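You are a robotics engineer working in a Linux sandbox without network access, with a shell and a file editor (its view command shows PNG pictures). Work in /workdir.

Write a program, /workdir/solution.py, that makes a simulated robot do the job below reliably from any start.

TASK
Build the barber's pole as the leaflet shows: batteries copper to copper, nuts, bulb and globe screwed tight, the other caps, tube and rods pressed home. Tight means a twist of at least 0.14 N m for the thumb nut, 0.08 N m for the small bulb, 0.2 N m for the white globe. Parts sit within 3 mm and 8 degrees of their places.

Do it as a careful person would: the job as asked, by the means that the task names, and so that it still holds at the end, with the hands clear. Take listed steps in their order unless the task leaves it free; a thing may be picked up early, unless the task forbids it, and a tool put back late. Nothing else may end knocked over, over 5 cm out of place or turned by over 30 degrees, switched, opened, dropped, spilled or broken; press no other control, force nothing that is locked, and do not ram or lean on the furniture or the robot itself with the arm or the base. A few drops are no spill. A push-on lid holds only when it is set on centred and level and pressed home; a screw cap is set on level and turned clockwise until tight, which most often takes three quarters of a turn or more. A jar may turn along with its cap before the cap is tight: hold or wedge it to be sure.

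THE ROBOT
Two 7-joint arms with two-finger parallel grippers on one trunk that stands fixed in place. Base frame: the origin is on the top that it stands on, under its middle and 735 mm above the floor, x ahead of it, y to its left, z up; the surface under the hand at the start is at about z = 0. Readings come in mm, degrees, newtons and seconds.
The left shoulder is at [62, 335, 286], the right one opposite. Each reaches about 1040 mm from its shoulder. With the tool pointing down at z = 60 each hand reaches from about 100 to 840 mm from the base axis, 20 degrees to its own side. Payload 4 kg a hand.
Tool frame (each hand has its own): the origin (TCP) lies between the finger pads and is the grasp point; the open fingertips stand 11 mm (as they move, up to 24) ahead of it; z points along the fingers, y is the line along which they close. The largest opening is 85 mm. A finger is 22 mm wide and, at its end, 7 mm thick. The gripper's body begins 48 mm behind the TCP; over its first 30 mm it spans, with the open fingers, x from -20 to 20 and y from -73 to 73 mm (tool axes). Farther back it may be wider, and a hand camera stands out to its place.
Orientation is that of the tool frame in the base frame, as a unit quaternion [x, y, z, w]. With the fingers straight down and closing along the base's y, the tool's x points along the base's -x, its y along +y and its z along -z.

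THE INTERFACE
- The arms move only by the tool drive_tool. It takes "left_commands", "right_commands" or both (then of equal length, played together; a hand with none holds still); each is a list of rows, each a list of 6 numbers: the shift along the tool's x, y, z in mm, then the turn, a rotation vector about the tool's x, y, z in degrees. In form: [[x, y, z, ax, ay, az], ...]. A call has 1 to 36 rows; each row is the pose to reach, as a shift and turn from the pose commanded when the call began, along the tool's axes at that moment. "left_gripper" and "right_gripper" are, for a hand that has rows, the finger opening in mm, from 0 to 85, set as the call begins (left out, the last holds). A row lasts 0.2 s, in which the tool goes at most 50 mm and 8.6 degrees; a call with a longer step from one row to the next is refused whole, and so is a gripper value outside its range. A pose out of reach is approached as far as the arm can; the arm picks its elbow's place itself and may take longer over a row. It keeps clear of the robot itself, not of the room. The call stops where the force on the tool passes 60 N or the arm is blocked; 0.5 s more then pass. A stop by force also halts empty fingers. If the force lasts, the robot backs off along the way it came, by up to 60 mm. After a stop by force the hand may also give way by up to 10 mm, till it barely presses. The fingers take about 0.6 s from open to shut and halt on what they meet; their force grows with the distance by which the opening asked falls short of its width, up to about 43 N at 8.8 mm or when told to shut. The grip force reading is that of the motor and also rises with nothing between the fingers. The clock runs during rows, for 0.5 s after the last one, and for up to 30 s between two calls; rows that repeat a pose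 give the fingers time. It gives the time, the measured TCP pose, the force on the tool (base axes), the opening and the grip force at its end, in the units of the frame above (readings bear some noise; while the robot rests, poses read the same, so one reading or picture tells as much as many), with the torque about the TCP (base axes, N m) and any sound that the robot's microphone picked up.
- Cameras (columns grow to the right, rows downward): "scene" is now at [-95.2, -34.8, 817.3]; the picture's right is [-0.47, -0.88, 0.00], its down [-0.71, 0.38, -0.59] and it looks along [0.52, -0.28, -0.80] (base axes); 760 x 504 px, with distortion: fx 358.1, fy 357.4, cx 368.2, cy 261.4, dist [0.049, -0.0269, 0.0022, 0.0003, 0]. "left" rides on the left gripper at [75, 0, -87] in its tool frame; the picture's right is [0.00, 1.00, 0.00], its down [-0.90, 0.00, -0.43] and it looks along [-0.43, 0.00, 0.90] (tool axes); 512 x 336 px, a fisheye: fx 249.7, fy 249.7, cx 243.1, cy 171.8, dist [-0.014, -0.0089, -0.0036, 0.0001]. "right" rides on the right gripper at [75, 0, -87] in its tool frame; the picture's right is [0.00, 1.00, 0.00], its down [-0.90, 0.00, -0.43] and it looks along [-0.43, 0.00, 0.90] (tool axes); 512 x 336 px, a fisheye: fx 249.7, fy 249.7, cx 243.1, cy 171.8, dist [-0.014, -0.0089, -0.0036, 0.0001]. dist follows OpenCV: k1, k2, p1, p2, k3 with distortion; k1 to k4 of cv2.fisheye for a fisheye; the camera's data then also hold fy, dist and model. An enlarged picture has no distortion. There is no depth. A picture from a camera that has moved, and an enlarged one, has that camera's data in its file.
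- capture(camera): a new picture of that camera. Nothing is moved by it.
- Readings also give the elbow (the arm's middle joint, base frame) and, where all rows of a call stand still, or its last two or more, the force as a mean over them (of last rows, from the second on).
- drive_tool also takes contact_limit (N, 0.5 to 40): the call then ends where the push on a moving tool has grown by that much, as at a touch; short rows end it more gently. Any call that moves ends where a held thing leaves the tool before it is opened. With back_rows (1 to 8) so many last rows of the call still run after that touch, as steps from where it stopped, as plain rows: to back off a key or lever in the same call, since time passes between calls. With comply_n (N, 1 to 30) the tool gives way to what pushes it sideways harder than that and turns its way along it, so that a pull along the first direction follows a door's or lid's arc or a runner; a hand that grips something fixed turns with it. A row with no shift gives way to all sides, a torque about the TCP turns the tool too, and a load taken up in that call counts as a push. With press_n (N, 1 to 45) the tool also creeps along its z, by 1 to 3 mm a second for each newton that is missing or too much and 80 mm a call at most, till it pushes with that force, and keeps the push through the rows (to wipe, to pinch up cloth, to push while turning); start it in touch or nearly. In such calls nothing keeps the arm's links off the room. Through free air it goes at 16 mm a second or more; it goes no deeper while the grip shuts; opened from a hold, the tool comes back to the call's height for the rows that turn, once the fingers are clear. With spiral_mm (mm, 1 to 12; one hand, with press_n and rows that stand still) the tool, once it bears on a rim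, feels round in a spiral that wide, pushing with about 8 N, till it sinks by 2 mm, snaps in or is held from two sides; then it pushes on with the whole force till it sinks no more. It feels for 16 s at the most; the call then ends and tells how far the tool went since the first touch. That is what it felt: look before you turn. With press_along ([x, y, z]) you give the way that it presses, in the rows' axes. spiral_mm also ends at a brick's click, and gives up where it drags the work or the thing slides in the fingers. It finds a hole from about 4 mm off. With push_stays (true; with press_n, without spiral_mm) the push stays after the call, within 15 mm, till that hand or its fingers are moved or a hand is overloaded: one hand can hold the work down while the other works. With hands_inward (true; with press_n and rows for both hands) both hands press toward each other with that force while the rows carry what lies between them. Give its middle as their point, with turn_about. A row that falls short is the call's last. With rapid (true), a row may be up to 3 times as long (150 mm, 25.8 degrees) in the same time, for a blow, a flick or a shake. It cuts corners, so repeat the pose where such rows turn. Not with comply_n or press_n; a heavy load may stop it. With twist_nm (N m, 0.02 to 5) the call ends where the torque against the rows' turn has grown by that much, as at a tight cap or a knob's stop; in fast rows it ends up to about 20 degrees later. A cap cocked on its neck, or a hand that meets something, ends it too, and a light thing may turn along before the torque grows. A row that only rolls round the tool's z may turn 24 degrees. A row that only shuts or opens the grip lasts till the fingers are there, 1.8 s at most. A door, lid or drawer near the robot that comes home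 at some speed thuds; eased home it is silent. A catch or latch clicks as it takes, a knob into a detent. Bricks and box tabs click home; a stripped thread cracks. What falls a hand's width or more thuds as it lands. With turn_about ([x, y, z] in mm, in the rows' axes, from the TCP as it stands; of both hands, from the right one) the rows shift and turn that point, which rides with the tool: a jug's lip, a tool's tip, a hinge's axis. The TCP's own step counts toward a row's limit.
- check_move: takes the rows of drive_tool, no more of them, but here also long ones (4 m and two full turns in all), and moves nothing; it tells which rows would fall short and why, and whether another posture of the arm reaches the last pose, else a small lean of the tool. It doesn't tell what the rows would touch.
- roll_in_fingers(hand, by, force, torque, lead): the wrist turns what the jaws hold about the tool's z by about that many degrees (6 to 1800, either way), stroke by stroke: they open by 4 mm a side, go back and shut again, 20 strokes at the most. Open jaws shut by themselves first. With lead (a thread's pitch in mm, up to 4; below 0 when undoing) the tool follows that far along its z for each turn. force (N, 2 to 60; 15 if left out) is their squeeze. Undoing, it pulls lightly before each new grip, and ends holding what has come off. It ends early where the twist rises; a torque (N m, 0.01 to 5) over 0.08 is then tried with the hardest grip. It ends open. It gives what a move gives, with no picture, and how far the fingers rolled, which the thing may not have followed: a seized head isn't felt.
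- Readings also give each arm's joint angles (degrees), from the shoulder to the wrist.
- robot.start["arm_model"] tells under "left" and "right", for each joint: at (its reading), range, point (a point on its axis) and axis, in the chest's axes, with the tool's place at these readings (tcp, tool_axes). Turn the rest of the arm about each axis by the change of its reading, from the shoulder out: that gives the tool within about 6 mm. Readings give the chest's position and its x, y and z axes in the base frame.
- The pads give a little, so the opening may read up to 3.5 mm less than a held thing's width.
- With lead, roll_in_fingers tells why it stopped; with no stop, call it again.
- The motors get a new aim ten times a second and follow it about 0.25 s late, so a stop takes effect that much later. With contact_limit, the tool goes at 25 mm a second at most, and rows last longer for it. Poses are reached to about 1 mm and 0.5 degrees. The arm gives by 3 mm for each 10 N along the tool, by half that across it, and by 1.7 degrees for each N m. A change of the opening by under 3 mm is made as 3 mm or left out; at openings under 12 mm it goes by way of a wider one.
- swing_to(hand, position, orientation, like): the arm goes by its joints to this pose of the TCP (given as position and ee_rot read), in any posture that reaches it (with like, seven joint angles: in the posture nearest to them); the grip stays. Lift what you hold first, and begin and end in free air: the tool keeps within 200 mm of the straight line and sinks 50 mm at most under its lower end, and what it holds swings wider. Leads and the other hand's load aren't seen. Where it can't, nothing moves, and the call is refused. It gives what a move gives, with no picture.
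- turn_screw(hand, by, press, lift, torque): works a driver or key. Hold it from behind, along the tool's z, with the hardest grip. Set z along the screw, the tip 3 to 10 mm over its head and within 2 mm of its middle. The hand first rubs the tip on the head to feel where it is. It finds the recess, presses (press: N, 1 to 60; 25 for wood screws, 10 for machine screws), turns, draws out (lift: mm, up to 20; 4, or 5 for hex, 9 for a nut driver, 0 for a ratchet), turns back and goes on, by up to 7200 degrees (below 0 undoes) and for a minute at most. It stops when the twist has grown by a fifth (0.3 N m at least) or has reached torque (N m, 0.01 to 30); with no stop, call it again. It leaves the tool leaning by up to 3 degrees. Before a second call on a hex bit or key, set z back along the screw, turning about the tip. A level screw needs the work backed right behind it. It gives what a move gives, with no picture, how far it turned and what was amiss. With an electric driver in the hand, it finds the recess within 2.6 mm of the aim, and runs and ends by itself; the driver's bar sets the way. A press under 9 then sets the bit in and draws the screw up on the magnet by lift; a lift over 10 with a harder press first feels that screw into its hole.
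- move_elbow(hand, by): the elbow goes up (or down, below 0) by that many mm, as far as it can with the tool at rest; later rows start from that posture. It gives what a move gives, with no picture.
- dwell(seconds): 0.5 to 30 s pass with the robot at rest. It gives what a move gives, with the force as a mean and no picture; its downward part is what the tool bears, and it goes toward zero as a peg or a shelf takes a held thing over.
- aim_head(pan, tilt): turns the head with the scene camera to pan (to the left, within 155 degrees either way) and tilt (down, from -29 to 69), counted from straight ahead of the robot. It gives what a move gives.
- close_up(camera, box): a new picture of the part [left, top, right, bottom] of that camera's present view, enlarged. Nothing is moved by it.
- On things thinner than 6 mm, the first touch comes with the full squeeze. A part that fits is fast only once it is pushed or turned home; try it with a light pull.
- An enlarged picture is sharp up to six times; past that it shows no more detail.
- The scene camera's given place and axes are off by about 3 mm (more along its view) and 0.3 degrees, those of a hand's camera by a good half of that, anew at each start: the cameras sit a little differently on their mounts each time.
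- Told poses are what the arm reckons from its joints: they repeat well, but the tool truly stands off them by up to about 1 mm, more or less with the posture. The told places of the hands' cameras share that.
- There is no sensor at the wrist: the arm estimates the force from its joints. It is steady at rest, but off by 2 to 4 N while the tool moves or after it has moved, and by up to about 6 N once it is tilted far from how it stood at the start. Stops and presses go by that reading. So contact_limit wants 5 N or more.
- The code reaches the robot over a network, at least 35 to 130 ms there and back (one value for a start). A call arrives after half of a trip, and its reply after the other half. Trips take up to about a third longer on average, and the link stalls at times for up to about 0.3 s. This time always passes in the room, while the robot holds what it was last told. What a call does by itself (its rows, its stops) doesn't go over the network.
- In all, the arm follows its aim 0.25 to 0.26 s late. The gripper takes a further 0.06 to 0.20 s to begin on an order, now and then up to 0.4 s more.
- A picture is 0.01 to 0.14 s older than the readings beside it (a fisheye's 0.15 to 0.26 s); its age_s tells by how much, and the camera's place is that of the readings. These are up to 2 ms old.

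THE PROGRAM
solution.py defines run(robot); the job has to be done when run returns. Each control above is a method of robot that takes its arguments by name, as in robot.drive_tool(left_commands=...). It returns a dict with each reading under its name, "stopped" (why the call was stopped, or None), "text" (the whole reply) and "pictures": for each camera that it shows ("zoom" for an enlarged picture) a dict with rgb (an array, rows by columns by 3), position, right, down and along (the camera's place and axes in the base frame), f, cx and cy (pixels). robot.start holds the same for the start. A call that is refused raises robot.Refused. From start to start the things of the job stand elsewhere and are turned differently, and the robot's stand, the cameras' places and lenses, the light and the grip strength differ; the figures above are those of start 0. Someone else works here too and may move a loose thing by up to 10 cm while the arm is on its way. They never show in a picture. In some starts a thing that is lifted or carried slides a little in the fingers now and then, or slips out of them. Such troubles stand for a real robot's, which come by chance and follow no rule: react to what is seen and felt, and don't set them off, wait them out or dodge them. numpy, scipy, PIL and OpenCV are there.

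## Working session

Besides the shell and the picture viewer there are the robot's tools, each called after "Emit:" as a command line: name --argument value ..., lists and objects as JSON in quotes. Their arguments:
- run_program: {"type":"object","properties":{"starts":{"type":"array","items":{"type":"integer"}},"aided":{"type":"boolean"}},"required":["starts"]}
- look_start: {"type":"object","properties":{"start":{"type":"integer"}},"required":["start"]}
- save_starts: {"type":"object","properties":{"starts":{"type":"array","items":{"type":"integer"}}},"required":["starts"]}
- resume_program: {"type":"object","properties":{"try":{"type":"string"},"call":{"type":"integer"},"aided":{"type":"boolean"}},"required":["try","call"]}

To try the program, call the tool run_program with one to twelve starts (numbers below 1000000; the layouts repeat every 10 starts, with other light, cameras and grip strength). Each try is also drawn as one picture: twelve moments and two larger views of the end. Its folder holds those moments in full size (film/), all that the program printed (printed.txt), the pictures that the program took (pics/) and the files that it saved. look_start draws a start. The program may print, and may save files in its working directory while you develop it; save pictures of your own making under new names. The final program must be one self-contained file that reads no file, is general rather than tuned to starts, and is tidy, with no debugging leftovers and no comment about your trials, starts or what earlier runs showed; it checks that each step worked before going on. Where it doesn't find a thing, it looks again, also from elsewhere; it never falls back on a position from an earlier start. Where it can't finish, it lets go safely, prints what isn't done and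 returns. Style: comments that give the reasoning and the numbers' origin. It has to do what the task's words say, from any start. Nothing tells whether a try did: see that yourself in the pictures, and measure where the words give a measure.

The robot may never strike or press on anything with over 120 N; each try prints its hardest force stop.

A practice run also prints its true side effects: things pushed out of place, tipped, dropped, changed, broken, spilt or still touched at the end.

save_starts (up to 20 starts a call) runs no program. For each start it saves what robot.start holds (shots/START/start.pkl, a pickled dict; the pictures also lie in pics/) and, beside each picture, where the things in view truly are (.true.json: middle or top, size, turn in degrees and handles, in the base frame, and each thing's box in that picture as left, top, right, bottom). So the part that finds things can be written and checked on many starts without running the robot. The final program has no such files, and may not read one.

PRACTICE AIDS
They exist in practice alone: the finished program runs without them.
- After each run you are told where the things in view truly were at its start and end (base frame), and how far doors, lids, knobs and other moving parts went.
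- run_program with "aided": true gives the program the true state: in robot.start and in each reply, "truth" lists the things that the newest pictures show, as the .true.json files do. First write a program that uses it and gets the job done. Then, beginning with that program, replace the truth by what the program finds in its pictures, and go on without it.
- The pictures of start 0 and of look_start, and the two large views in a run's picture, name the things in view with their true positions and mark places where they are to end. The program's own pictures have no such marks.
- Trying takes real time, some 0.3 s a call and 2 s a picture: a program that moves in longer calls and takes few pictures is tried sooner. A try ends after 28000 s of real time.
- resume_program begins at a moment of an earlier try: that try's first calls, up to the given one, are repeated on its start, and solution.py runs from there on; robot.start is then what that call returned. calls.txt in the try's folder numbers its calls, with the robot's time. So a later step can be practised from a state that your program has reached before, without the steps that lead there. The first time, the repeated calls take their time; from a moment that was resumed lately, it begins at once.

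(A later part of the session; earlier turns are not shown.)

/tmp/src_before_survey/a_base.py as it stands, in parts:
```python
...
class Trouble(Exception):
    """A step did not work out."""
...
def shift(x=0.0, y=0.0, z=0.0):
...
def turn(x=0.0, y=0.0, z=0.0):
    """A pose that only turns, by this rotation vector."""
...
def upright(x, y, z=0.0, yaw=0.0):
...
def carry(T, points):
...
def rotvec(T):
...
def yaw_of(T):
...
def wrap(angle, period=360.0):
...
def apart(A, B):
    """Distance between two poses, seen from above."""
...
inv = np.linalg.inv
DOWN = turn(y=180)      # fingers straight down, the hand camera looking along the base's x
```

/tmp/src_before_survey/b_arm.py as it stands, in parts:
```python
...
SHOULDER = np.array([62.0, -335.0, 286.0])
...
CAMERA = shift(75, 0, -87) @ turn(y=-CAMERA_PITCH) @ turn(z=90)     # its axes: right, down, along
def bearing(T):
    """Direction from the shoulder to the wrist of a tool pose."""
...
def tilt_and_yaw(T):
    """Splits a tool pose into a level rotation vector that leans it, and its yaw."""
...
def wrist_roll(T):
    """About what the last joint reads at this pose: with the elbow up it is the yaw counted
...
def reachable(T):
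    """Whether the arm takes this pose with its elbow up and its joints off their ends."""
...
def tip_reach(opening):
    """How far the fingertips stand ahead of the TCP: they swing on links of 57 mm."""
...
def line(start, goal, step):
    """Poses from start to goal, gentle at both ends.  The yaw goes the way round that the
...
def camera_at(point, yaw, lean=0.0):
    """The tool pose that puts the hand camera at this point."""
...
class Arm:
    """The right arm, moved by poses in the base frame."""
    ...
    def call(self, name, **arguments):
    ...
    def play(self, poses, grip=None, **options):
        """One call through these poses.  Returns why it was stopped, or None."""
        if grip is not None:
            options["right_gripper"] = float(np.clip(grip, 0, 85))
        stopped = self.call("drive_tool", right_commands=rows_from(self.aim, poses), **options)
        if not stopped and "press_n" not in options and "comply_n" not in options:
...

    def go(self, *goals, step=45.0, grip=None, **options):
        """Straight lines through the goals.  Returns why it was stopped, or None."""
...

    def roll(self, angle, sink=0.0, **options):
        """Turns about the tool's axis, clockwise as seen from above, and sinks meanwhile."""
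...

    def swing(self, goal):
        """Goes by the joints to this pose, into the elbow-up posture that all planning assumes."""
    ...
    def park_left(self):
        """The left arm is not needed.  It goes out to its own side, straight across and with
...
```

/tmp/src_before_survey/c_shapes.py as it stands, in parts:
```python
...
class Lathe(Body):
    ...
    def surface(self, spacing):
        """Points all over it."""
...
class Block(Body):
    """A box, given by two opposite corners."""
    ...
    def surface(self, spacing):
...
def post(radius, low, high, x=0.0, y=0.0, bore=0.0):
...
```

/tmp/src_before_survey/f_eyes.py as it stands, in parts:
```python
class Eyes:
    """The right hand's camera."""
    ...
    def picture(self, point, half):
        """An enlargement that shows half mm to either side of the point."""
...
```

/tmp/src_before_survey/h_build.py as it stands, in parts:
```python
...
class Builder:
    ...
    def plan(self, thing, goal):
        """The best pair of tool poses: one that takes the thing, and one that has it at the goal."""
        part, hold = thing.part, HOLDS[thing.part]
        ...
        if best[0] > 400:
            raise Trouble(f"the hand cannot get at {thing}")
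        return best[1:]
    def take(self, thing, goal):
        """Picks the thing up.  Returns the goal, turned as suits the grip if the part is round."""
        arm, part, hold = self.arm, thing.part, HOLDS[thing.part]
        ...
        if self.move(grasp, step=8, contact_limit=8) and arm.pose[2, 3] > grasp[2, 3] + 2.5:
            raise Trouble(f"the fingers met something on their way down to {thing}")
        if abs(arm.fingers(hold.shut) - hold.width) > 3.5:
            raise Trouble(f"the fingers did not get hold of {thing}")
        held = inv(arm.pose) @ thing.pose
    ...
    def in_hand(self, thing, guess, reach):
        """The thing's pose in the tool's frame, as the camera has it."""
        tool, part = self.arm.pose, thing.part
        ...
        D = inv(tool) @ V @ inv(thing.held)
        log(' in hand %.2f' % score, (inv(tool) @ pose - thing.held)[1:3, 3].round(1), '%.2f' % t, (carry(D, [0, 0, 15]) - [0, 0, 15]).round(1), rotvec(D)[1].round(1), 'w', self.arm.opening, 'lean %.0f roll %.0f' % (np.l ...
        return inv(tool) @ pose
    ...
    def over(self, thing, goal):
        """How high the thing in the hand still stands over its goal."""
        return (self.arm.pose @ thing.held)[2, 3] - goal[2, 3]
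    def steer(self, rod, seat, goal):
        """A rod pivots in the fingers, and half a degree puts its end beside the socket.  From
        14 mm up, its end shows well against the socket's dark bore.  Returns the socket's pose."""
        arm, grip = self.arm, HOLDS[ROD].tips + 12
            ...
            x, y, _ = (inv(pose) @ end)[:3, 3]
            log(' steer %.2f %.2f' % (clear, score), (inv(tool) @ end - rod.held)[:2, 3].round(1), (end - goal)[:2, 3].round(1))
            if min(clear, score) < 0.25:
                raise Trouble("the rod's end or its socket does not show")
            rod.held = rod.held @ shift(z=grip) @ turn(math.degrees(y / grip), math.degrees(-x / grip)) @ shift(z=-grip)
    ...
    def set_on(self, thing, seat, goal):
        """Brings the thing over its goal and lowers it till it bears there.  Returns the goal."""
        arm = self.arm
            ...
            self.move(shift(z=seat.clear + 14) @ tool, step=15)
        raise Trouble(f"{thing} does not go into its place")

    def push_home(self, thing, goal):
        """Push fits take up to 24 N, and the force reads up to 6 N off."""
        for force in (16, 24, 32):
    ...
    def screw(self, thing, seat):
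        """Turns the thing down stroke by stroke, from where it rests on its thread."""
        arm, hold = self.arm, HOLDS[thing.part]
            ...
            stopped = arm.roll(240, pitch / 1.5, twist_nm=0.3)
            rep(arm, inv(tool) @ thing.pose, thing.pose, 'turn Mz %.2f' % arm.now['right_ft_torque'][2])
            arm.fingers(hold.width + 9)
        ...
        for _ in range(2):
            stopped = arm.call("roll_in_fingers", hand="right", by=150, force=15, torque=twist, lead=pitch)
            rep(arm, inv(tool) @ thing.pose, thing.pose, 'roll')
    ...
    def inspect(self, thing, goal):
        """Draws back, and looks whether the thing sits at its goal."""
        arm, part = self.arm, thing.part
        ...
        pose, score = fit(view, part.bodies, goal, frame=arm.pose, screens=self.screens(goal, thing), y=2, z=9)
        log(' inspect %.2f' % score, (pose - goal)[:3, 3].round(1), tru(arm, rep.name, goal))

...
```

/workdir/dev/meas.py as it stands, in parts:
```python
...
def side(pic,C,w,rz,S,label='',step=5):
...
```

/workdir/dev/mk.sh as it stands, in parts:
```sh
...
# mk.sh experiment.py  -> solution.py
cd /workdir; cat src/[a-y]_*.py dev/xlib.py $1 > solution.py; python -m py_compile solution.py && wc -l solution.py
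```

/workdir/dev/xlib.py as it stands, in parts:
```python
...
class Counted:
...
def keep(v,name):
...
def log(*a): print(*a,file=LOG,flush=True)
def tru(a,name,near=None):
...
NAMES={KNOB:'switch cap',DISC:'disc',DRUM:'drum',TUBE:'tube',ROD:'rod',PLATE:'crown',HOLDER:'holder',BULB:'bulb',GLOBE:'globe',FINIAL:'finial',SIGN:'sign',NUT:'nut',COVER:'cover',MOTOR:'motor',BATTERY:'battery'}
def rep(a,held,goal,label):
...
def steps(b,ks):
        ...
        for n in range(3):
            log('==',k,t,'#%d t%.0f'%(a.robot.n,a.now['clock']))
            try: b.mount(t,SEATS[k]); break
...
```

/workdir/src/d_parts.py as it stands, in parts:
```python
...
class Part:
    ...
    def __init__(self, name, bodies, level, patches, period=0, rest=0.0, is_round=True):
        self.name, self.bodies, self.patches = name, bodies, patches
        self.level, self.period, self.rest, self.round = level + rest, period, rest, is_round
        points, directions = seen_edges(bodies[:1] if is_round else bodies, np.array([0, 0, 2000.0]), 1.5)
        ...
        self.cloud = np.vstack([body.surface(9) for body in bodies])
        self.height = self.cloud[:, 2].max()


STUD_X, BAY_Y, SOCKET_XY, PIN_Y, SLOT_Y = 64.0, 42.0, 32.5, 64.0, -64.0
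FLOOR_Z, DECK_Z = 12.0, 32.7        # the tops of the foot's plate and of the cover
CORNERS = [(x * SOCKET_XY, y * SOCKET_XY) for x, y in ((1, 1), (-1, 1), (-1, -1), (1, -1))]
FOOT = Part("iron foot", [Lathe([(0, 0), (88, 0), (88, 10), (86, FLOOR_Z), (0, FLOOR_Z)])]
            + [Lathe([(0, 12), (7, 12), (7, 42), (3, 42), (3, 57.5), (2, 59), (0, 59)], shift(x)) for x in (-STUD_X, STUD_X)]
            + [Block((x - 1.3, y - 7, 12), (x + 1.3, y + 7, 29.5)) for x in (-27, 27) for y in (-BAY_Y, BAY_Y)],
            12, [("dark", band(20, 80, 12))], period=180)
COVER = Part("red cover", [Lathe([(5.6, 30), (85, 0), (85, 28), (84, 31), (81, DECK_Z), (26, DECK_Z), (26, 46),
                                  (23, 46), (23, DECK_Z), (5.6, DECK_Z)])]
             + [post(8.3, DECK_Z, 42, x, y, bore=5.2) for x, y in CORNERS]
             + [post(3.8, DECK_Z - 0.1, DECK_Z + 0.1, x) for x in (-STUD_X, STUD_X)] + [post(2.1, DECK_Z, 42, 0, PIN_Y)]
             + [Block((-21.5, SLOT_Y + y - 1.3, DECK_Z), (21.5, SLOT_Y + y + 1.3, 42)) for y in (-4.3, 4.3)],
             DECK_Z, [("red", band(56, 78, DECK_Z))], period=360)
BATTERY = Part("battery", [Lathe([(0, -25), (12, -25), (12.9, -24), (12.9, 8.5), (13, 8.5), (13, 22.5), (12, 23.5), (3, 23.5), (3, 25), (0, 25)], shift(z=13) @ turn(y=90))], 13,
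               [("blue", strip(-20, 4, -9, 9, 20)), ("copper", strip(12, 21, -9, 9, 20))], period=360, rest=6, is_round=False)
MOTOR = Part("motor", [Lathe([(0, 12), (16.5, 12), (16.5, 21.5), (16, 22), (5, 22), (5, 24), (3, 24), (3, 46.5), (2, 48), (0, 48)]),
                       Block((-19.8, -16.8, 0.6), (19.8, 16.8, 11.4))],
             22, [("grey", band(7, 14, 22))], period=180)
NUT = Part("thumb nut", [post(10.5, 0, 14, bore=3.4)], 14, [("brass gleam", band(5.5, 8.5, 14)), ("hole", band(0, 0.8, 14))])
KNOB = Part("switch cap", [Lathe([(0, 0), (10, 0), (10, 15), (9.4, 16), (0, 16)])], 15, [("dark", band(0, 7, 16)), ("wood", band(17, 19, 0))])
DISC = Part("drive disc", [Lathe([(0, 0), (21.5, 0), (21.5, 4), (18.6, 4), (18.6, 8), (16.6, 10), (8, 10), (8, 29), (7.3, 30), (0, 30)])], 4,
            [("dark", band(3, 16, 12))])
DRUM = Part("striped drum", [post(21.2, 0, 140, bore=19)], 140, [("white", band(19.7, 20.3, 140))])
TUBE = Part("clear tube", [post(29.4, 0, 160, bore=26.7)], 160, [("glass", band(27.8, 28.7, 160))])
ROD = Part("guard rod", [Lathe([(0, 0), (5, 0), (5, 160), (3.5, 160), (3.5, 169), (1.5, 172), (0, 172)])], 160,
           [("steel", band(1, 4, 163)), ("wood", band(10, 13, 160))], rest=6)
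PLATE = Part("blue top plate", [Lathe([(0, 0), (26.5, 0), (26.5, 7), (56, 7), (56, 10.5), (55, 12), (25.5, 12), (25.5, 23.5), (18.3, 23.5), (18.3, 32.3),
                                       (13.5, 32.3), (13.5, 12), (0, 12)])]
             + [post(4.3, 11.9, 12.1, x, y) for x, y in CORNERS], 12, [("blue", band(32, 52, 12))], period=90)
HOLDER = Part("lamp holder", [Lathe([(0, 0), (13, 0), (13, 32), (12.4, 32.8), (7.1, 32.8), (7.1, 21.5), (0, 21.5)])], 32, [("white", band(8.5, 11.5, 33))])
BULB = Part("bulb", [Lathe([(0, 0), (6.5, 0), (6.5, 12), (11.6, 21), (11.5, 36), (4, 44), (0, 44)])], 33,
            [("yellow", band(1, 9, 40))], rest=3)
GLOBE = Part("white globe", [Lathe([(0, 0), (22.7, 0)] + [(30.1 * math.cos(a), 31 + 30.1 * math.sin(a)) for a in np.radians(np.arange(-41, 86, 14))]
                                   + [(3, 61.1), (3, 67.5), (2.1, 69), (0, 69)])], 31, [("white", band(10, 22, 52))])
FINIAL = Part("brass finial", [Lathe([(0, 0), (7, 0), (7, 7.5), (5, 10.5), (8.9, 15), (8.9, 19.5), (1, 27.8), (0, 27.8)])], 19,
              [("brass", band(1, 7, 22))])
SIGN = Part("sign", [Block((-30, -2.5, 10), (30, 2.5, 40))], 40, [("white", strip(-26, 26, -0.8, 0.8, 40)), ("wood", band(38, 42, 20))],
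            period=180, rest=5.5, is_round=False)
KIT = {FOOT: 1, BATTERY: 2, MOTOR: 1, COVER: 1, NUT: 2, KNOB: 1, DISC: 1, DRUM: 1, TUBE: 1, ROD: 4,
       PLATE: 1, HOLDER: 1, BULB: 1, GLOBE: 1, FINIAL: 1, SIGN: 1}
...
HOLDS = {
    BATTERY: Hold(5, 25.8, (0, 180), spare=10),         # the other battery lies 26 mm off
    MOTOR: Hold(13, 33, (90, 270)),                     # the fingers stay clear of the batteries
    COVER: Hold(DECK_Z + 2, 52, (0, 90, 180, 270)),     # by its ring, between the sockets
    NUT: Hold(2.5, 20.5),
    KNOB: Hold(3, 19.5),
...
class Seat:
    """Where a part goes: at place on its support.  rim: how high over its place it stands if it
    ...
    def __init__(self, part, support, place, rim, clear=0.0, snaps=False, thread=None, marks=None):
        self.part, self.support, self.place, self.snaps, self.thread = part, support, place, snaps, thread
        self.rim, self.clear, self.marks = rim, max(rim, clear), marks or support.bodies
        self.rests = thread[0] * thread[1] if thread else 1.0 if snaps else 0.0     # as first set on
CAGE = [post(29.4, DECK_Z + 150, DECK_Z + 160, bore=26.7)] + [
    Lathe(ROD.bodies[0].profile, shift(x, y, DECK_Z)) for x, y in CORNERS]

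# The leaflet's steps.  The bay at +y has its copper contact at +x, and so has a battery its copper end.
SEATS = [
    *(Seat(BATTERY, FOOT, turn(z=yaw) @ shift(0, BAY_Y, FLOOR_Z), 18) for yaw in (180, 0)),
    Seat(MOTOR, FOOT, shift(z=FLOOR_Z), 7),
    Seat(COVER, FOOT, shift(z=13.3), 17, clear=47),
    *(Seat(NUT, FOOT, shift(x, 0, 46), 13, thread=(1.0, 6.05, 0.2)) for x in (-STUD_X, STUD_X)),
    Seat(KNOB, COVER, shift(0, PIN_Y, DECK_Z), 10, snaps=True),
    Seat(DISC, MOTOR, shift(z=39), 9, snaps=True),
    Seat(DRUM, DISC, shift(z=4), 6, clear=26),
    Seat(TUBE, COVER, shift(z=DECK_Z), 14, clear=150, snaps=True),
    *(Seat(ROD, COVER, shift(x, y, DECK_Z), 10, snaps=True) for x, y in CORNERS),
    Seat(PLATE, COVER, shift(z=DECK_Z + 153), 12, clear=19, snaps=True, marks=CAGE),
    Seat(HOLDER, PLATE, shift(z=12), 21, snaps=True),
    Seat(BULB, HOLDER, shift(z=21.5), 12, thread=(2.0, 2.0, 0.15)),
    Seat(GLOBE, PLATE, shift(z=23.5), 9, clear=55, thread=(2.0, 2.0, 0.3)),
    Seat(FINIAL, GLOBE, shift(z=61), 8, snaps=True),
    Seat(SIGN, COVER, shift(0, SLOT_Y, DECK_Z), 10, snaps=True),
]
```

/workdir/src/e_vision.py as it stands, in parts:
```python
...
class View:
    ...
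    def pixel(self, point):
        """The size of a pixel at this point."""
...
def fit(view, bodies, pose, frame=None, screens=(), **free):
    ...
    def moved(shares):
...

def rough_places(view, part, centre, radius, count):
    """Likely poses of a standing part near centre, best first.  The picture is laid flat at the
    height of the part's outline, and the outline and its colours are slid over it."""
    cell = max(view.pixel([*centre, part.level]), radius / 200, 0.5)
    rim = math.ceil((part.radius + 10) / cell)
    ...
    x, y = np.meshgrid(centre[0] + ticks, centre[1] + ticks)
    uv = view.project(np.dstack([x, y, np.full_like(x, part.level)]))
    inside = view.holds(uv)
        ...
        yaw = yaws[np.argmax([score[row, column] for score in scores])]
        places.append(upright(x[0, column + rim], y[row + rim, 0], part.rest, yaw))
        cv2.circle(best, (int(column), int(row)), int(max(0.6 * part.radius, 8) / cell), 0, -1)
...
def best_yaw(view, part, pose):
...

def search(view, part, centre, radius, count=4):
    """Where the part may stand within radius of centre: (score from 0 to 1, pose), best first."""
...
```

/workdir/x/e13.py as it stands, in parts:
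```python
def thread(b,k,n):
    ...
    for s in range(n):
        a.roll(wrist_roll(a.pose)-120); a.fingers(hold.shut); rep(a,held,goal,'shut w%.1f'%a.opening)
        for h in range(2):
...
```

```bash
cd /workdir; rm src/h_build.py; cat > src/g_room.py <<'EOF'


# ----------------------------------------------------------------------------- keeping clear

class Thing:
    """One part of the kit and where it is.  In the hand, held is its pose in the tool's frame,
    and seen is that pose as the camera had it when the part was taken."""

    def __init__(self, part, pose):
        self.part, self.pose, self.built = part, pose, False
        self.held = self.seen = None
        self.laid = yaw_of(pose)

    def __str__(self):
        return "the " + self.part.name


# The robot's own column and the feet of its arms, measured in pictures.
OWN_BODY = np.vstack([body.surface(14) for body in (
    post(56, 0, 60), Block((-95, -33, 60), (73, 33, 110)), Block((-95, -26, 110), (35, 26, 700)),
    post(60, 0, 300, *SHOULDER[:2]), post(60, 0, 300, SHOULDER[0], -SHOULDER[1]))])


def hand_boxes(opening, free=0.0):
    """The hand in the tool's frame, as pairs of corners, measured in pictures of it.  What lies
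    between the fingers counts as hand, but for the width that is left free."""
    half, tip = opening / 2, tip_reach(opening)
    fingers = [((-11, free / 2, -50), (11, half + 13, tip)), ((-17, free / 2, -50), (17, half + 36, tip - 35))]
    return fingers + [((x0, -y1, z0), (x1, -y0, z1)) for (x0, y0, z0), (x1, y1, z1) in fingers] + [
        ((-20, -half / 2 - 54, -110), (20, half / 2 + 54, -30)),                # the fingers' links
        ((-54, -44, -330), (44, 44, -70)),                                      # body and wrist
        ((40, -20, -125), (102, 20, -72)), ((40, -48, -190), (88, 48, -115))]   # camera


def clearance(poses, boxes, points):
    """The least gap between the points and the boxes of a tool that takes these poses, up to 40 mm."""
    least = 40.0
    for pose in poses:
        x, y, z = np.float32(carry(inv(pose), points).T)
        for (x0, y0, z0), (x1, y1, z1) in boxes:
            near = (z < z1 + least) & (z > z0 - least) & (x < x1 + least) & (x > x0 - least)
            if near.any():
                beyond = [np.maximum(np.maximum(low - v[near], v[near] - high), 0)
                          for v, low, high in ((x, x0, x1), (y, y0, y1), (z, z0, z1))]
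                least = min(least, math.sqrt(sum(b * b for b in beyond).min()))
    return least


def at_height(pose, z):
    """The tool moved along its own axis to this height."""
    return pose @ shift(z=(z - pose[2, 3]) / pose[2, 2])


def backed(pose, z):
    return at_height(pose, max(z, pose[2, 3]))


class Lost(Trouble):
    """The part has left the fingers."""


class Mover:
    """Takes the hand, and what it carries, about the table."""

    OVER_HOLDERS = 50.0     # the wooden holders are not looked for: the tallest is 34 mm high

    def __init__(self, robot):
        self.arm = Arm(robot)
        self.things = []

    def built(self, part=None):
        return [thing for thing in self.things if thing.built and part in (None, thing.part)]

    @property
    def carried(self):
        return next((thing for thing in self.things if thing.held is not None), None)

    def obstacles(self, *but):
        return np.vstack([OWN_BODY] + [carry(thing.pose, thing.part.cloud) for thing in self.things
                                       if thing.held is None and thing not in but])

    def gap(self, poses, opening, points):
        """The clearance of the hand and of what it carries."""
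        least, thing = clearance(poses, hand_boxes(opening), points), self.carried
        if thing:
            least = min(least, clearance([pose @ thing.held for pose in poses], [thing.part.box], points))
        return least

    def after(self, stopped):
        """Keeps track of what is carried."""
        thing = self.carried
        if thing:
            thing.pose = self.arm.pose @ thing.held
            if self.arm.opening < HOLDS[thing.part].width - 5 or "left the tool" in (stopped or ""):
                thing.held = None
                raise Lost(f"{thing} slipped out of the fingers")
        return stopped

    def move(self, *goals, **options):
        stopped = self.after(self.arm.go(*goals, **options))
        if stopped and "contact_limit" not in options:
            raise Trouble("the arm was stopped: " + stopped)
        return stopped

    def travel(self, goal, grip=None):
        """Back along the tool, across, and in, with 16 mm to everything.  A part is carried as low
        as each stretch of the way allows, so that it has no far way to fall."""
        start, points, thing = self.arm.aim, self.obstacles(), self.carried
        opening = max(self.arm.opening, grip or 0)
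        lowest = self.OVER_HOLDERS + (carry(thing.held, thing.part.cloud)[:, 2].max() if thing else tip_reach(opening))
        if not thing or apart(start, goal) < 30:
            lowest = max(lowest, min(start[2, 3], goal[2, 3]))
        stations = [at_height(start, lowest)]
        stations += line(stations[0], at_height(goal, lowest), 40)
        tight, heights = max(self.gap([goal], opening, points) - 0.5, 3), []
        for here, there in zip(stations, stations[1:]):
            enough = min(16, tight + apart(there, stations[-1]) / 4)
            heights.append(next((z for z in lowest + np.arange(0, 400, 15) if enough <= self.gap(
                line(at_height(here, z), at_height(there, z), 14), opening, points)), lowest + 400))
        if thing:       # one hill only
            heights = np.minimum(np.maximum.accumulate(heights), np.maximum.accumulate(heights[::-1])[::-1])
        else:
            heights = [max(heights)] * len(heights)
        way = [at_height(station, z) for station, before, beyond
               in zip(stations, [None, *heights], [*heights, None]) if before != beyond
               for z in (before, beyond) if z is not None]
        if way[0][2, 3] < start[2, 3] and not thing:
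            way[0] = start      # an empty hand comes down on a slope
        if way[0][2, 3] > start[2, 3] + 5 and grip:
            self.move(way.pop(0))
        log('  travel', int(start[2, 3]), [int(T[2, 3]) for T in way], int(goal[2, 3]))
        self.move(*way, goal, grip=grip)
EOF
cat > src/h_find.py <<'EOF'


# ----------------------------------------------------------------------------- finding things

def nearest(pose, part, yaw):
    """Of the poses in which the part looks as it does in this one, that nearest to the yaw."""
    return pose @ turn(z=yaw - yaw_of(pose) - wrap(yaw - yaw_of(pose), part.period)) if part.period else pose


class Finder(Mover):
    """Finds the parts with the right hand's camera."""

    # Two arcs round the shoulder (radius, bearing, the tool's lean) cover all that the arm reaches
    # of the table: from 540 mm up, a picture shows 270 mm to either side.
    SURVEY = [(560, bearing, 25.5) for bearing in (-20, 5, 30, 55, 80)] + [(290, bearing, 15) for bearing in (80, 45, 10)]

    def __init__(self, robot):
        super().__init__(robot)
        self.eyes = Eyes(self.arm)

    def survey_pose(self, radius, azimuth, lean):
        return camera_at(np.r_[SHOULDER[:2], 0] + carry(turn(z=azimuth), [radius, 0, 540]), azimuth + 180, lean)

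    def survey(self, turned):
        views = []
        for radius, azimuth, lean in self.SURVEY:
            self.travel(self.survey_pose(radius, azimuth + turned, lean), grip=85)
            views.append(self.eyes.picture(carry(self.arm.pose @ CAMERA, [0, 0, 500]), 266))
        return views

    def is_free(self, part, pose, *but):
        """Whether no known thing stands there."""
        return all(apart(pose, thing.pose) > 0.75 * (part.radius + thing.part.radius)
                   for thing in self.things if thing not in but)

    def sightings(self, views, parts):
        """(score, part, pose), best first.  What a second picture bears out counts for more."""
        found = []
        for part in set(parts):
            seen = [(score, pose, view) for view in views for score, pose in
                    search(view, part, view.eye[:2], 0.6 * (view.eye[2] - part.level) + 10, KIT[part] + 2)]
            for score, pose, view in seen:
                second = max((s for s, other, where in seen if where is not view and apart(pose, other) < 7), default=0)
                found.append((score + 0.4 * second, part, pose))
        return sorted((entry for entry in found if entry[0] > 0.3), key=lambda entry: -entry[0])

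    def take_stock(self):
        """Finds the whole kit, in up to three rounds from different places."""
        wanted = [part for part, count in KIT.items() for _ in range(count)]
        for turned in (0, 12, -7):
            for score, part, pose in self.sightings(self.survey(turned), wanted):
                if part in wanted and self.is_free(part, pose):
                    wanted.remove(part)
                    self.things.append(Thing(part, pose))
                    log('stock %.2f' % score, part.name, pose[:2, 3].round(), round(yaw_of(pose)))
            if not wanted:
                return
        raise Trouble("not found: " + ", ".join(part.name for part in wanted))

    def hover(self, point, distance, yaw):
        """Takes the camera straight over the point, at about this distance and yaw."""
        grip = 50 if self.arm.opening < 30 and not self.carried else None       # shut fingers block the view
        points = self.obstacles()
        options = sorted(itertools.product(range(0, 240, 30), (0, 12, -12, 25), range(-180, 180, 15)),
                         key=lambda option: option[0] + 2 * abs(option[1]) + abs(option[2]) / 2)
        for higher, lean, turned in options:
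            pose = camera_at(point + [0, 0, distance + higher], yaw + turned, lean)
            if reachable(pose) and self.gap([pose], grip or self.arm.opening, points) > 20:
                return self.travel(pose, grip=grip)
        raise Trouble("the camera cannot get over a place")

    def screens(self, frame, *but):
        """The bodies of what is built or carried, in the given frame.  The tube hides nothing."""
        return [body.moved(inv(frame) @ thing.pose) for thing in self.things
                if (thing.built or thing.held is not None) and thing.part is not TUBE and thing not in but
                for body in thing.part.bodies]

    def look_closely(self, part, pose, yaw):
        """The part's pose if it stands within 18 mm of this one, else None."""
        point = np.r_[pose[:2, 3], part.level]
        self.hover(point, 175 + part.radius, yaw)
        found = search(self.eyes.picture(point, part.radius + 22), part, pose[:2, 3], 18)
        log(' close look', part.name, [(round(s, 2), T[:2, 3].round(1).tolist(), round(yaw_of(T), 1)) for s, T in found[:2]])
        return found[0][1] if found and found[0][0] > 0.35 else None

    def places(self, thing, yaw):
        """Where to look for a thing: where it was, then round there, then all over the table."""
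        yield thing.pose
        for turned in (None, 0, 12):
            if turned is None:
                self.hover(np.r_[thing.pose[:2, 3], thing.part.level], 340, yaw)
                views = [self.eyes.picture(np.r_[thing.pose[:2, 3], thing.part.level], 170)]
            else:
                views = self.survey(turned)
            tried = []
            for score, part, pose in self.sightings(views, [thing.part]):
                if len(tried) < 2 and self.is_free(part, pose, thing) and all(apart(pose, T) > 18 for T in tried):
                    tried.append(pose)
                    yield pose

    def locate(self, thing, yaw):
        for place in self.places(thing, yaw):
            pose = self.look_closely(thing.part, place, yaw)
            if pose is not None and self.is_free(thing.part, pose, thing):
                thing.pose = nearest(pose, thing.part, thing.laid)
                return
        raise Trouble(f"{thing} is nowhere to be seen")

    def calibrate(self, foot):
        """The camera sits up to 2 mm and 0.2 degrees off its told place, and the fits are tighter
        than that.  Opposite yaws show the error, two heights tell a shift from a tilt, and looks
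        from beside the foot show a turn."""
        ahead = bearing(foot.pose @ DOWN) + 170
        self.locate(foot, ahead - 90)
        middle, views = carry(foot.pose, [0, 0, FLOOR_Z]), []
        for yaw, distance, aside in ((-90, 320, 60), (-90, 200, 0), (90, 200, 0), (90, 320, -60)):
            self.hover(middle + carry(turn(z=ahead), [aside, 0, 0]), distance, ahead + yaw)
            views.append(self.eyes.picture(middle, 110))
        self.eyes.mount, foot.pose = fit_mount(views, FOOT.bodies, foot.pose)
        log('mount', self.eyes.mount[:3, 3].round(2), rotvec(self.eyes.mount).round(2), foot.pose[:2, 3].round(2), round(yaw_of(foot.pose), 2))

    def sight(self, seat, yaw):
        """Measures the work from straight over the seat, as each step may nudge it: first the whole
        of it by its largest part, then the seat by its own marks.  Returns the seat's pose."""
        support = self.built(seat.support)[0]
        base = support if seat.support in (COVER, PLATE) else (self.built(PLATE) or self.built(COVER) or self.built(FOOT))[0]
        for attempt in range(3):
            point = carry(support.pose @ seat.place, [0, 0, seat.rim])
            self.hover(point, 190 + 40 * attempt, yaw + 30 * attempt)
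            eye, middle = (self.arm.pose @ CAMERA)[2, 3], carry(base.pose, [0, 0, base.part.level])
            view = self.eyes.picture(middle, max(base.part.radius + 12, 0.36 * (eye - middle[2]) * (seat.part is PLATE)))
            pose, score = fit(view, base.part.bodies, base.pose, screens=self.screens(base.pose, base), x=5, y=5, az=4)
            log(' sight %.2f' % score, (pose - base.pose)[:2, 3].round(1), '%.1f' % wrap(yaw_of(pose) - yaw_of(base.pose)))
            if score < 0.2:
                pose = self.find_work(base, yaw)
            change = pose @ inv(base.pose)
            for thing in self.built():
                thing.pose = change @ thing.pose
            if score < 0.2:
                continue
            if not seat.marks:
                return support.pose @ seat.place
            screens = [] if seat.part is PLATE else self.screens(support.pose, support)
            at = support.pose @ seat.place
            pose, score = fit(view, seat.marks, support.pose, frame=at, screens=screens, x=3, y=3,
                              **({"az": 3} if seat.part in (COVER, PLATE) else {}))
            log(' marks %.2f' % score, (pose @ seat.place - at)[:2, 3].round(1), '%.1f' % wrap(yaw_of(pose) - yaw_of(at)))
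            if score > 0.25:
                return pose @ seat.place
        raise Trouble(f"the place of the {seat.part.name} does not show")

    def find_work(self, base, yaw):
        """The pose of the work's largest part, if someone has pushed the work aside."""
        point = carry(base.pose, [0, 0, base.part.level])
        self.hover(point, 400, yaw)
        found = search(self.eyes.picture(point, 200), base.part, point[:2], 130, rest=base.pose[2, 3])
        log(' find work', [(round(s, 2), T[:2, 3].round(1).tolist(), round(yaw_of(T), 1)) for s, T in found[:2]])
        return nearest(found[0][1], base.part, yaw_of(base.pose)) if found and found[0][0] > 0.2 else base.pose
EOF
cat > src/i_build.py <<'EOF'


# ----------------------------------------------------------------------------- building

class Builder(Finder):
    """Takes each part and puts it in its place."""

    # ---- taking

    def plan(self, thing, goal):
        """The best pair of tool poses: one that takes the thing, and one that has it at the goal."""
        part, hold = thing.part, HOLDS[thing.part]
        points, boxes = self.obstacles(thing), hand_boxes(hold.open, hold.width) + hand_boxes(hold.width, hold.width)
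        anyway = range(0, 360, 10)
        goals = [goal @ turn(z=yaw) for yaw in anyway] if part.period == 0 else [goal]
        roll, best = wrist_roll(self.arm.aim), (math.inf, None, None)

        def cost(pose, rise):
            if not (reachable(pose) and reachable(shift(z=rise) @ pose)):
                return math.inf
            lowest = min(carry(pose, [[x, 0, tip_reach(hold.width)] for x in (-11, 11)])[:, 2])
            gap = clearance([pose], boxes, points[points[:, 2] > lowest - 1])
            return 100 / (gap + 0.1) ** 2 + 150 / (gap + 5) + (wrist_roll(pose) / 90) ** 2

        def blind(pose):        # the camera has to see a rod's lower end, so it stays outside the tube
            return part is ROD and pose[:2, 0] @ (goal - self.built(COVER)[0].pose)[:2, 3] < 0

        for lean in (0, 8, -8, 16, -16, 24, -24):
            if best[0] < 3 * abs(lean):
                break
            # Leaning lowers one corner of the fingertips, which are 22 mm wide.
            tips = shift(z=hold.tips + 11 * abs(math.sin(math.radians(lean))))
            tool = DOWN @ turn(y=lean) @ shift(x=-hold.aside, z=-tip_reach(hold.width))
            puts = None
            for grip in (tips @ turn(z=yaw) @ tool for yaw in hold.yaws or anyway):
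                if puts is None or part.period:
                    puts = [(cost(at @ grip, 40), at @ grip) for at in goals if not blind(at @ grip)]
                taking, first = cost(thing.pose @ grip, 100), wrist_roll(thing.pose @ grip)
                for putting, put in puts:
                    total = taking + putting + 3 * abs(lean) + (abs(first - roll) + abs(wrist_roll(put) - first)) / 30
                    if total < best[0]:
                        best = total, thing.pose @ grip, put
        if best[0] > 400:
            raise Trouble(f"the hand cannot get at {thing}")
        log(' plan %.0f' % best[0], 'lean %.0f' % np.linalg.norm(tilt_and_yaw(best[1])[0]), 'rolls %.0f %.0f' % (wrist_roll(best[1]), wrist_roll(best[2])))
        return best[1:]

    def take(self, thing, goal):
        """Picks the thing up.  Returns the goal, turned as suits the grip if the part is round."""
        arm, part, hold = self.arm, thing.part, HOLDS[thing.part]
        self.locate(thing, tilt_and_yaw(self.plan(thing, goal)[0])[1])
        grasp, put = self.plan(thing, goal)
        self.travel(backed(grasp, grasp[2, 3] + part.height - hold.tips + 18), grip=hold.open)
        view = self.eyes.picture(carry(thing.pose, [0, 0, part.level - part.rest]), min(part.radius + 16, 70))
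        pose, score = fit(view, part.bodies, thing.pose, frame=arm.pose, y=2, z=4)
        log(' still there %.2f' % score, (pose - thing.pose)[:3, 3].round(1))
        if self.move(grasp, step=8, contact_limit=8) and arm.pose[2, 3] > grasp[2, 3] + 2.5:
            raise Trouble(f"the fingers met something on their way down to {thing}")
        if abs(arm.fingers(hold.shut) - hold.width) > 3.5:
            raise Trouble(f"the fingers did not get hold of {thing}")
        held = inv(arm.pose) @ thing.pose
        # The fingers bring the part's axis into the plane midway between them.
        x, y, z = carry(held, [0, 0, hold.tips + 8])
        thing.held = shift(x, 0, z) @ turn(x=math.degrees(math.atan(held[1, 2] / held[2, 2]))) @ shift(-x, -y, -z) @ held
        goal = put @ inv(grasp) @ thing.pose
        thing.seen = self.in_hand(thing, thing.held, 4)
        self.move(shift(z=hold.draw + 15) @ arm.aim, step=20)
        return goal

    def in_hand(self, thing, guess, reach):
        """The thing's pose in the tool's frame, as the camera has it."""
        tool, part = self.arm.pose, thing.part
        view = self.eyes.picture(carry(tool @ guess, [0, 0, HOLDS[part].tips + 8]), min(part.radius + 16, 70))
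        pose, score = fit(view, part.bodies, tool @ guess, frame=tool, x=3, y=1.5, z=reach)
        log(' in hand %.2f' % score, (inv(tool) @ pose - thing.held)[:3, 3].round(1), 'w', self.arm.opening)
        return inv(tool) @ pose

    def mind_slide(self, thing):
        """Compares the thing in the hand with how it looked when taken, which cancels the errors of
        shape and camera; a change under 1.2 mm is noise.  Across the fingers the picture itself
        counts, since the seat was measured with the same camera."""
        seen = self.in_hand(thing, thing.seen, 9)
        x, _, z = (seen - thing.seen)[:3, 3]
        if math.hypot(x, z) > 1.2:
            thing.held, thing.seen = shift(x, 0, z) @ thing.held, seen
        if thing.part is not ROD:
            thing.held = shift(y=(seen - thing.held)[1, 3]) @ thing.held

    # ---- putting

    def over(self, thing, goal):
        """How high the thing in the hand still stands over its goal."""
        return (self.arm.pose @ thing.held)[2, 3] - goal[2, 3]

    def steer(self, rod, seat, goal):
        """A rod pivots in the fingers, and half a degree puts its end beside the socket.  From
        14 mm up, its end shows well against the socket's dark bore.  Returns the socket's pose."""
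        arm, grip = self.arm, HOLDS[ROD].tips + 12
        for _ in range(4):
            tool = arm.pose
            view = self.eyes.picture(carry(goal, [0, 0, seat.rim]), 25)
            pose = tool @ rod.held
            goal, clear = fit(view, [post(8.3, 0, 9.5, bore=5.2)], goal, x=4, y=4,
                              screens=[post(5.8, 0, 160).moved(inv(goal) @ pose)])
            # The near edge of the bore looks like the rod's end: search short of it first.
            tries = [fit(view, [post(5, 0, 6)], tool @ shift(x=x) @ rod.held, frame=tool, screens=[post(5.8, 5, 160)], x=reach, y=3)
                     for x, reach in ((-2.5, 5.5), (6, 3))]
            end, score = tries[0] if tries[0][1] > 0.4 else max(tries, key=lambda entry: entry[1])
            x, y, _ = (inv(pose) @ end)[:3, 3]
            log(' steer %.2f %.2f' % (clear, score), (inv(tool) @ end - rod.held)[:2, 3].round(1), (end - goal)[:2, 3].round(1))
            if min(clear, score) < 0.25:
                raise Trouble("the rod's end or its socket does not show")
            rod.held = rod.held @ shift(z=grip) @ turn(math.degrees(y / grip), math.degrees(-x / grip)) @ shift(z=-grip)
            arm.aim = tool
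            if apart(end, goal) < 2 and math.hypot(x, y) < 1.5:
                break
            self.move(shift(z=seat.rim + 14) @ goal @ inv(rod.held))
        return goal

    def press(self, force, rows=6, **options):
        return self.after(self.arm.play([self.arm.aim] * rows, press_n=force,
                                        press_along=(-self.arm.aim[2, :3]).tolist(), **options))

    def set_on(self, thing, seat, goal):
        """Brings the thing over its goal and lowers it till it bears there.  Returns the goal."""
        self.travel(shift(z=seat.clear + 14) @ goal @ inv(thing.held))
        for _ in range(4 if thing.part is ROD else 2):
            self.mind_slide(thing)
            if thing.part is ROD:
                goal = self.steer(thing, seat, goal)
            tool = goal @ inv(thing.held)
            if seat.clear > seat.rim:
                self.move(shift(z=seat.clear + 5) @ tool, shift(z=seat.rim + 5) @ tool, step=5, contact_limit=8)
            else:
                self.move(shift(z=seat.rim + 5) @ tool)
            self.move(shift(z=seat.rests - 2.5) @ tool, step=2, contact_limit=6)
            rep(self.arm, thing.held, goal, 'touch')
            if self.over(thing, goal) > seat.rests + 2.5 and thing.part is not ROD:
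                self.press(12, rows=3, spiral_mm=4)
                rep(self.arm, thing.held, goal, 'spiral')
            if self.over(thing, goal) < seat.rests + 2.5:
                return goal
            self.move(shift(z=seat.clear + 14) @ tool, step=15)
        raise Trouble(f"{thing} does not go into its place")

    def push_home(self, thing, goal):
        """Push fits take up to 24 N, and the force reads up to 6 N off."""
        for force in (16, 24, 32):
            if "snap" not in self.arm.heard:
                self.press(force)
                rep(self.arm, thing.held, goal, 'press%d' % force)

    def let_go(self, thing):
        thing.pose, thing.held = self.arm.pose @ thing.held, None
        self.arm.fingers(HOLDS[thing.part].width + 9)

    def free_rolls(self, tool, thing):
        """The widest range of the wrist's roll in which the hand touches nothing round this pose."""
        hold, points = HOLDS[thing.part], self.obstacles(thing)
        points = points[points[:, 2] > tool[2, 3] - tip_reach(hold.width)]
        boxes, rolls = hand_boxes(hold.width + 9, hold.width), range(-140, 141, 10)
        clear = [clearance([tool @ turn(z=wrist_roll(tool) - roll)], boxes, points) > 4 for roll in rolls]
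        runs = [[roll for roll, _ in run] for free, run in itertools.groupby(zip(rolls, clear), lambda pair: pair[1]) if free]
        widest = max(runs, key=len, default=[0])
        if len(widest) < 5:
            raise Trouble(f"there is no room to turn {thing}")
        return widest[0], widest[-1]

    def screw(self, thing, seat):
        """Turns the thing down stroke by stroke, from where it rests on its thread."""
        arm, hold = self.arm, HOLDS[thing.part]
        pitch, turns, twist = seat.thread
        x, y, z = thing.pose[:3, 3]
        tool = shift(x, y, z + hold.tips) @ DOWN @ shift(z=-tip_reach(hold.width))
        low, high = self.free_rolls(tool, thing)
        log(' rolls', low, high)
        self.move(tool @ turn(z=wrist_roll(tool) - wrist_roll(arm.aim)))
        for done in np.arange(0, turns * 360, high - low):
            place = tool[:3, 3] - [0, 0, pitch * done / 360]
            arm.roll(wrist_roll(arm.pose) - high, place, grip=hold.width + 9)
            arm.roll(high - low, place, grip=hold.shut, pitch=pitch)
            rep(arm, inv(tool) @ thing.pose, thing.pose, 'turn Mz %.2f' % arm.now['right_ft_torque'][2])
        arm.fingers(hold.width + 9)
        arm.roll(wrist_roll(arm.pose) - min(high, (low + high) / 2 + 60), place)
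        for _ in range(3):
            stopped = arm.call("roll_in_fingers", hand="right", by=150, force=15, torque=twist, lead=pitch)
            rep(arm, inv(tool) @ thing.pose, thing.pose, 'roll')
            if stopped:
                break

    def inspect(self, thing, goal):
        """Draws back, and looks whether the thing sits at its goal."""
        arm, part = self.arm, thing.part
        self.move(backed(arm.aim, goal[2, 3] + part.height + 45))
        view = self.eyes.picture(carry(goal, [0, 0, max(part.height - 20, part.height / 2)]), part.radius + 20)
        pose, score = fit(view, part.bodies, goal, frame=arm.pose, screens=self.screens(goal, thing), y=2, z=9)
        log(' inspect %.2f' % score, (pose - goal)[:3, 3].round(1), tru(arm, rep.name, goal))

    def mount(self, thing, seat):
        arm, support = self.arm, self.built(seat.support)[0]
        if self.carried:
            yaw = yaw_of(thing.pose)
            goal = self.sight(seat, tilt_and_yaw(arm.aim)[1])
            goal = nearest(goal, thing.part, yaw) if thing.part.period else upright(*goal[:3, 3], yaw)
        else:
            rough = nearest(support.pose @ seat.place, thing.part, thing.laid)
            goal = self.sight(seat, tilt_and_yaw(self.plan(thing, rough)[1])[1])
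            goal = self.take(thing, nearest(goal, thing.part, thing.laid))
        arm.heard = ""
        goal = self.set_on(thing, seat, goal)
        if seat.snaps:
            self.push_home(thing, goal)
        self.let_go(thing)
        if seat.thread:
            self.screw(thing, seat)
        thing.pose = goal
        self.inspect(thing, goal)
        thing.built = True

    def step(self, seat):
        thing = next(thing for thing in self.things if thing.part is seat.part and not thing.built)
        rep.name = NAMES[thing.part]
        for attempt in range(4):
            log('==', SEATS.index(seat), thing, '#%d t%.0f' % (self.arm.robot.n, self.arm.now['clock']))
            try:
                return self.mount(thing, seat)
            except Trouble as trouble:
                log('TROUBLE', trouble, thing.pose[:3, 3].round(), tru(self.arm, rep.name, thing.pose))
                print(trouble)
                if not self.carried:
                    self.arm.fingers(HOLDS[thing.part].open + 6)
                    thing.pose = upright(*thing.pose[:2, 3], thing.part.rest, yaw_of(thing.pose))
                self.arm.go(shift(z=40) @ self.arm.aim)
        raise Trouble(f"{thing} could not be put in its place")

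    def get_ready(self):
        arm = self.arm
        arm.park_left()
        arm.go(backed(arm.aim, 400))
        arm.swing(self.survey_pose(*self.SURVEY[0]))
        self.take_stock()
        foot, cover = (next(thing for thing in self.things if thing.part is part) for part in (FOOT, COVER))
        foot.laid, foot.built = cover.laid, True        # the foot is the same both ways round
        self.calibrate(foot)
EOF
python - <<'EOF'
def sub(f,a,b,n=1):
    s=open(f).read(); assert s.count(a)>=1,(f,a); open(f,'w').write(s.replace(a,b) if n==0 else s.replace(a,b,n))
f='src/b_arm.py'
s=open(f).read(); i=s.index('    def roll(self'); j=s.index('    def swing(self')
open(f,'w').write(s[:i]+'''    def roll(self, angle, place, grip=None, pitch=0.0):
        """Turns about the tool's axis at this place, clockwise as seen from above, following a
        thread of this pitch.  Three still rows first give the fingers time."""
        x, y, z = carry(inv(self.aim), place)
        angles = np.r_[0, 0, np.linspace(0, angle, math.ceil(abs(angle) / 23.5) + 1)]
        return self.call("drive_tool", right_commands=[[x, y, z + pitch * a / 360, 0, 0, a] for a in angles.tolist()],
                         **({} if grip is None else {"right_gripper": grip}))

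'''+s[j:])
f='src/d_parts.py'
sub(f,'''        self.height = self.cloud[:, 2].max()\n''','''        self.box = self.cloud.min(axis=0), self.cloud.max(axis=0)\n        self.height = self.box[1][2]\n''')
sub(f,'''self.rim, self.clear, self.marks = rim, max(rim, clear), marks or support.bodies''','''self.rim, self.clear, self.marks = rim, max(rim, clear), marks''')
s=open(f).read(); i=s.index('# The leaflet\'s steps.')
open(f,'w').write(s[:i]+'''# The leaflet's steps.  The bay at +y has its copper contact at +x, and so has a battery its copper end.
SEATS = [
    *(Seat(BATTERY, FOOT, turn(z=yaw) @ shift(0, BAY_Y, FLOOR_Z), 18) for yaw in (180, 0)),
    Seat(MOTOR, FOOT, shift(z=FLOOR_Z), 7),
    Seat(COVER, FOOT, shift(z=13.3), 17, clear=47, marks=FOOT.bodies[1:3]),
    *(Seat(NUT, FOOT, shift(x, 0, 46), 13, thread=(1.0, 6.05, 0.2), marks=[stud])
      for x, stud in zip((-STUD_X, STUD_X), FOOT.bodies[1:3])),
    Seat(KNOB, COVER, shift(0, PIN_Y, DECK_Z), 10, snaps=True, marks=COVER.bodies[7:8]),
    Seat(DISC, MOTOR, shift(z=39), 9, snaps=True, marks=MOTOR.bodies[:1]),
    Seat(DRUM, DISC, shift(z=4), 6, clear=26, marks=DISC.bodies),
    Seat(TUBE, COVER, shift(z=DECK_Z), 14, clear=150, snaps=True, marks=COVER.bodies[1:5]),
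    *(Seat(ROD, COVER, shift(x, y, DECK_Z), 10, snaps=True) for x, y in CORNERS),
    Seat(PLATE, COVER, shift(z=DECK_Z + 153), 12, clear=19, snaps=True, marks=CAGE),
    Seat(HOLDER, PLATE, shift(z=12), 21, snaps=True),
    Seat(BULB, HOLDER, shift(z=21.5), 12, thread=(2.0, 2.0, 0.15), marks=HOLDER.bodies),
    Seat(GLOBE, PLATE, shift(z=23.5), 9, clear=55, thread=(2.0, 2.0, 0.3)),
    Seat(FINIAL, GLOBE, shift(z=61), 8, snaps=True, marks=GLOBE.bodies),
    Seat(SIGN, COVER, shift(0, SLOT_Y, DECK_Z), 10, marks=COVER.bodies[8:]),
]
''')
sub(f,'self.level, self.period, self.rest, self.round = level + rest, period, rest, is_round','self.level, self.period, self.rest, self.round = level + rest, period, rest, is_round')
f='src/e_vision.py'
sub(f,'def rough_places(view, part, centre, radius, count):','def rough_places(view, part, centre, radius, count, rest):')
sub(f,'''    cell = max(view.pixel([*centre, part.level]), radius / 200, 0.5)''','''    level = part.level - part.rest + rest\n    cell = max(view.pixel([*centre, level]), radius / 200, 0.5)''')
sub(f,'np.full_like(x, part.level)','np.full_like(x, level)')
sub(f,'view.pixel([*centre, part.level])','view.pixel([*centre, level])')
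sub(f,'y[row + rim, 0], part.rest, yaw))','y[row + rim, 0], rest, yaw))')
sub(f,'def search(view, part, centre, radius, count=4):','def search(view, part, centre, radius, count=4, rest=None):')
sub(f,'rough_places(view, part, centre, radius, count):\n        if part.round:','rough_places(view, part, centre, radius, count, part.rest if rest is None else rest):\n        if part.round:')
f='dev/xlib.py'
s=open(f).read(); i=s.index('START0=')
open(f,'w').write(s[:i])
EOF
cat > x/e14.py <<'EOF'
def thread(b,seat,n):
    a=b.arm; t=next(t for t in b.things if t.part is seat.part); rep.name=NAMES[t.part]; hold=HOLDS[t.part]; k=SEATS.index(seat)
    log('==',t)
    goal=b.sight(seat,170); goal=b.take(t,goal); a.heard=''
    b.travel(shift(z=seat.clear+14)@goal@inv(t.held)); b.mind_slide(t); tool=goal@inv(t.held)
    b.move(shift(z=seat.rim+5)@tool,step=5,contact_limit=8); rep(a,t.held,goal,'above')
    b.move(shift(z=-6)@tool,step=2,contact_limit=6); rep(a,t.held,goal,'touch')
    b.press(6); rep(a,t.held,goal,'press6')
    keep(b.eyes.picture(carry(goal,[0,0,seat.rim]),45),'on%d'%k)
    b.let_go(t); rep(a,inv(a.pose)@t.pose,goal,'free')
    x,y,z=t.pose[:3,3]; tool=shift(x,y,z+hold.tips)@DOWN@shift(z=-tip_reach(hold.width)); held=inv(tool)@t.pose
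    a.go(tool@turn(z=wrist_roll(tool)-wrist_roll(a.pose)))
    for s in range(n):
        a.roll(wrist_roll(a.pose)-120,np.r_[x,y,a.pose[2,3]]); a.fingers(hold.shut); rep(a,held,goal,'shut w%.1f'%a.opening)
        for h in range(2):
            a.call('drive_tool',right_commands=[[0,0,0,0,0,20*(i+1)] for i in range(6)],press_n=4)
            rep(a,held,goal,'turn Mz %.2f'%a.now['right_ft_torque'][2])
            v=b.eyes.picture(carry(goal,[0,0,0]),65); P=b.built(PLATE)[0]
            P.pose=nearest(best_yaw(v,PLATE,P.pose),PLATE,yaw_of(P.pose)); log('     plate yaw %.0f'%yaw_of(P.pose),tru(a,'crown'),'holder',tru(a,'holder'))
        a.fingers(hold.width+9)
    t.pose=goal; b.inspect(t,goal); t.built=True
def run(robot):
    b=Builder(Counted(robot)); b.get_ready(); T={t.part:t for t in b.things}; T[FOOT].built=False
    def guard(f,*a):
        try: f(*a)
        except Trouble as x:
            print('trouble',x); log('TROUBLE',x); return False
        return True
    b.locate(T[PLATE],200); T[PLATE].built=True
    guard(b.step,SEATS[15]) and guard(thread,b,SEATS[16],4) and guard(thread,b,SEATS[17],4)
EOF
dev/mk.sh x/e14.py
```

```text
1370 solution.py
```

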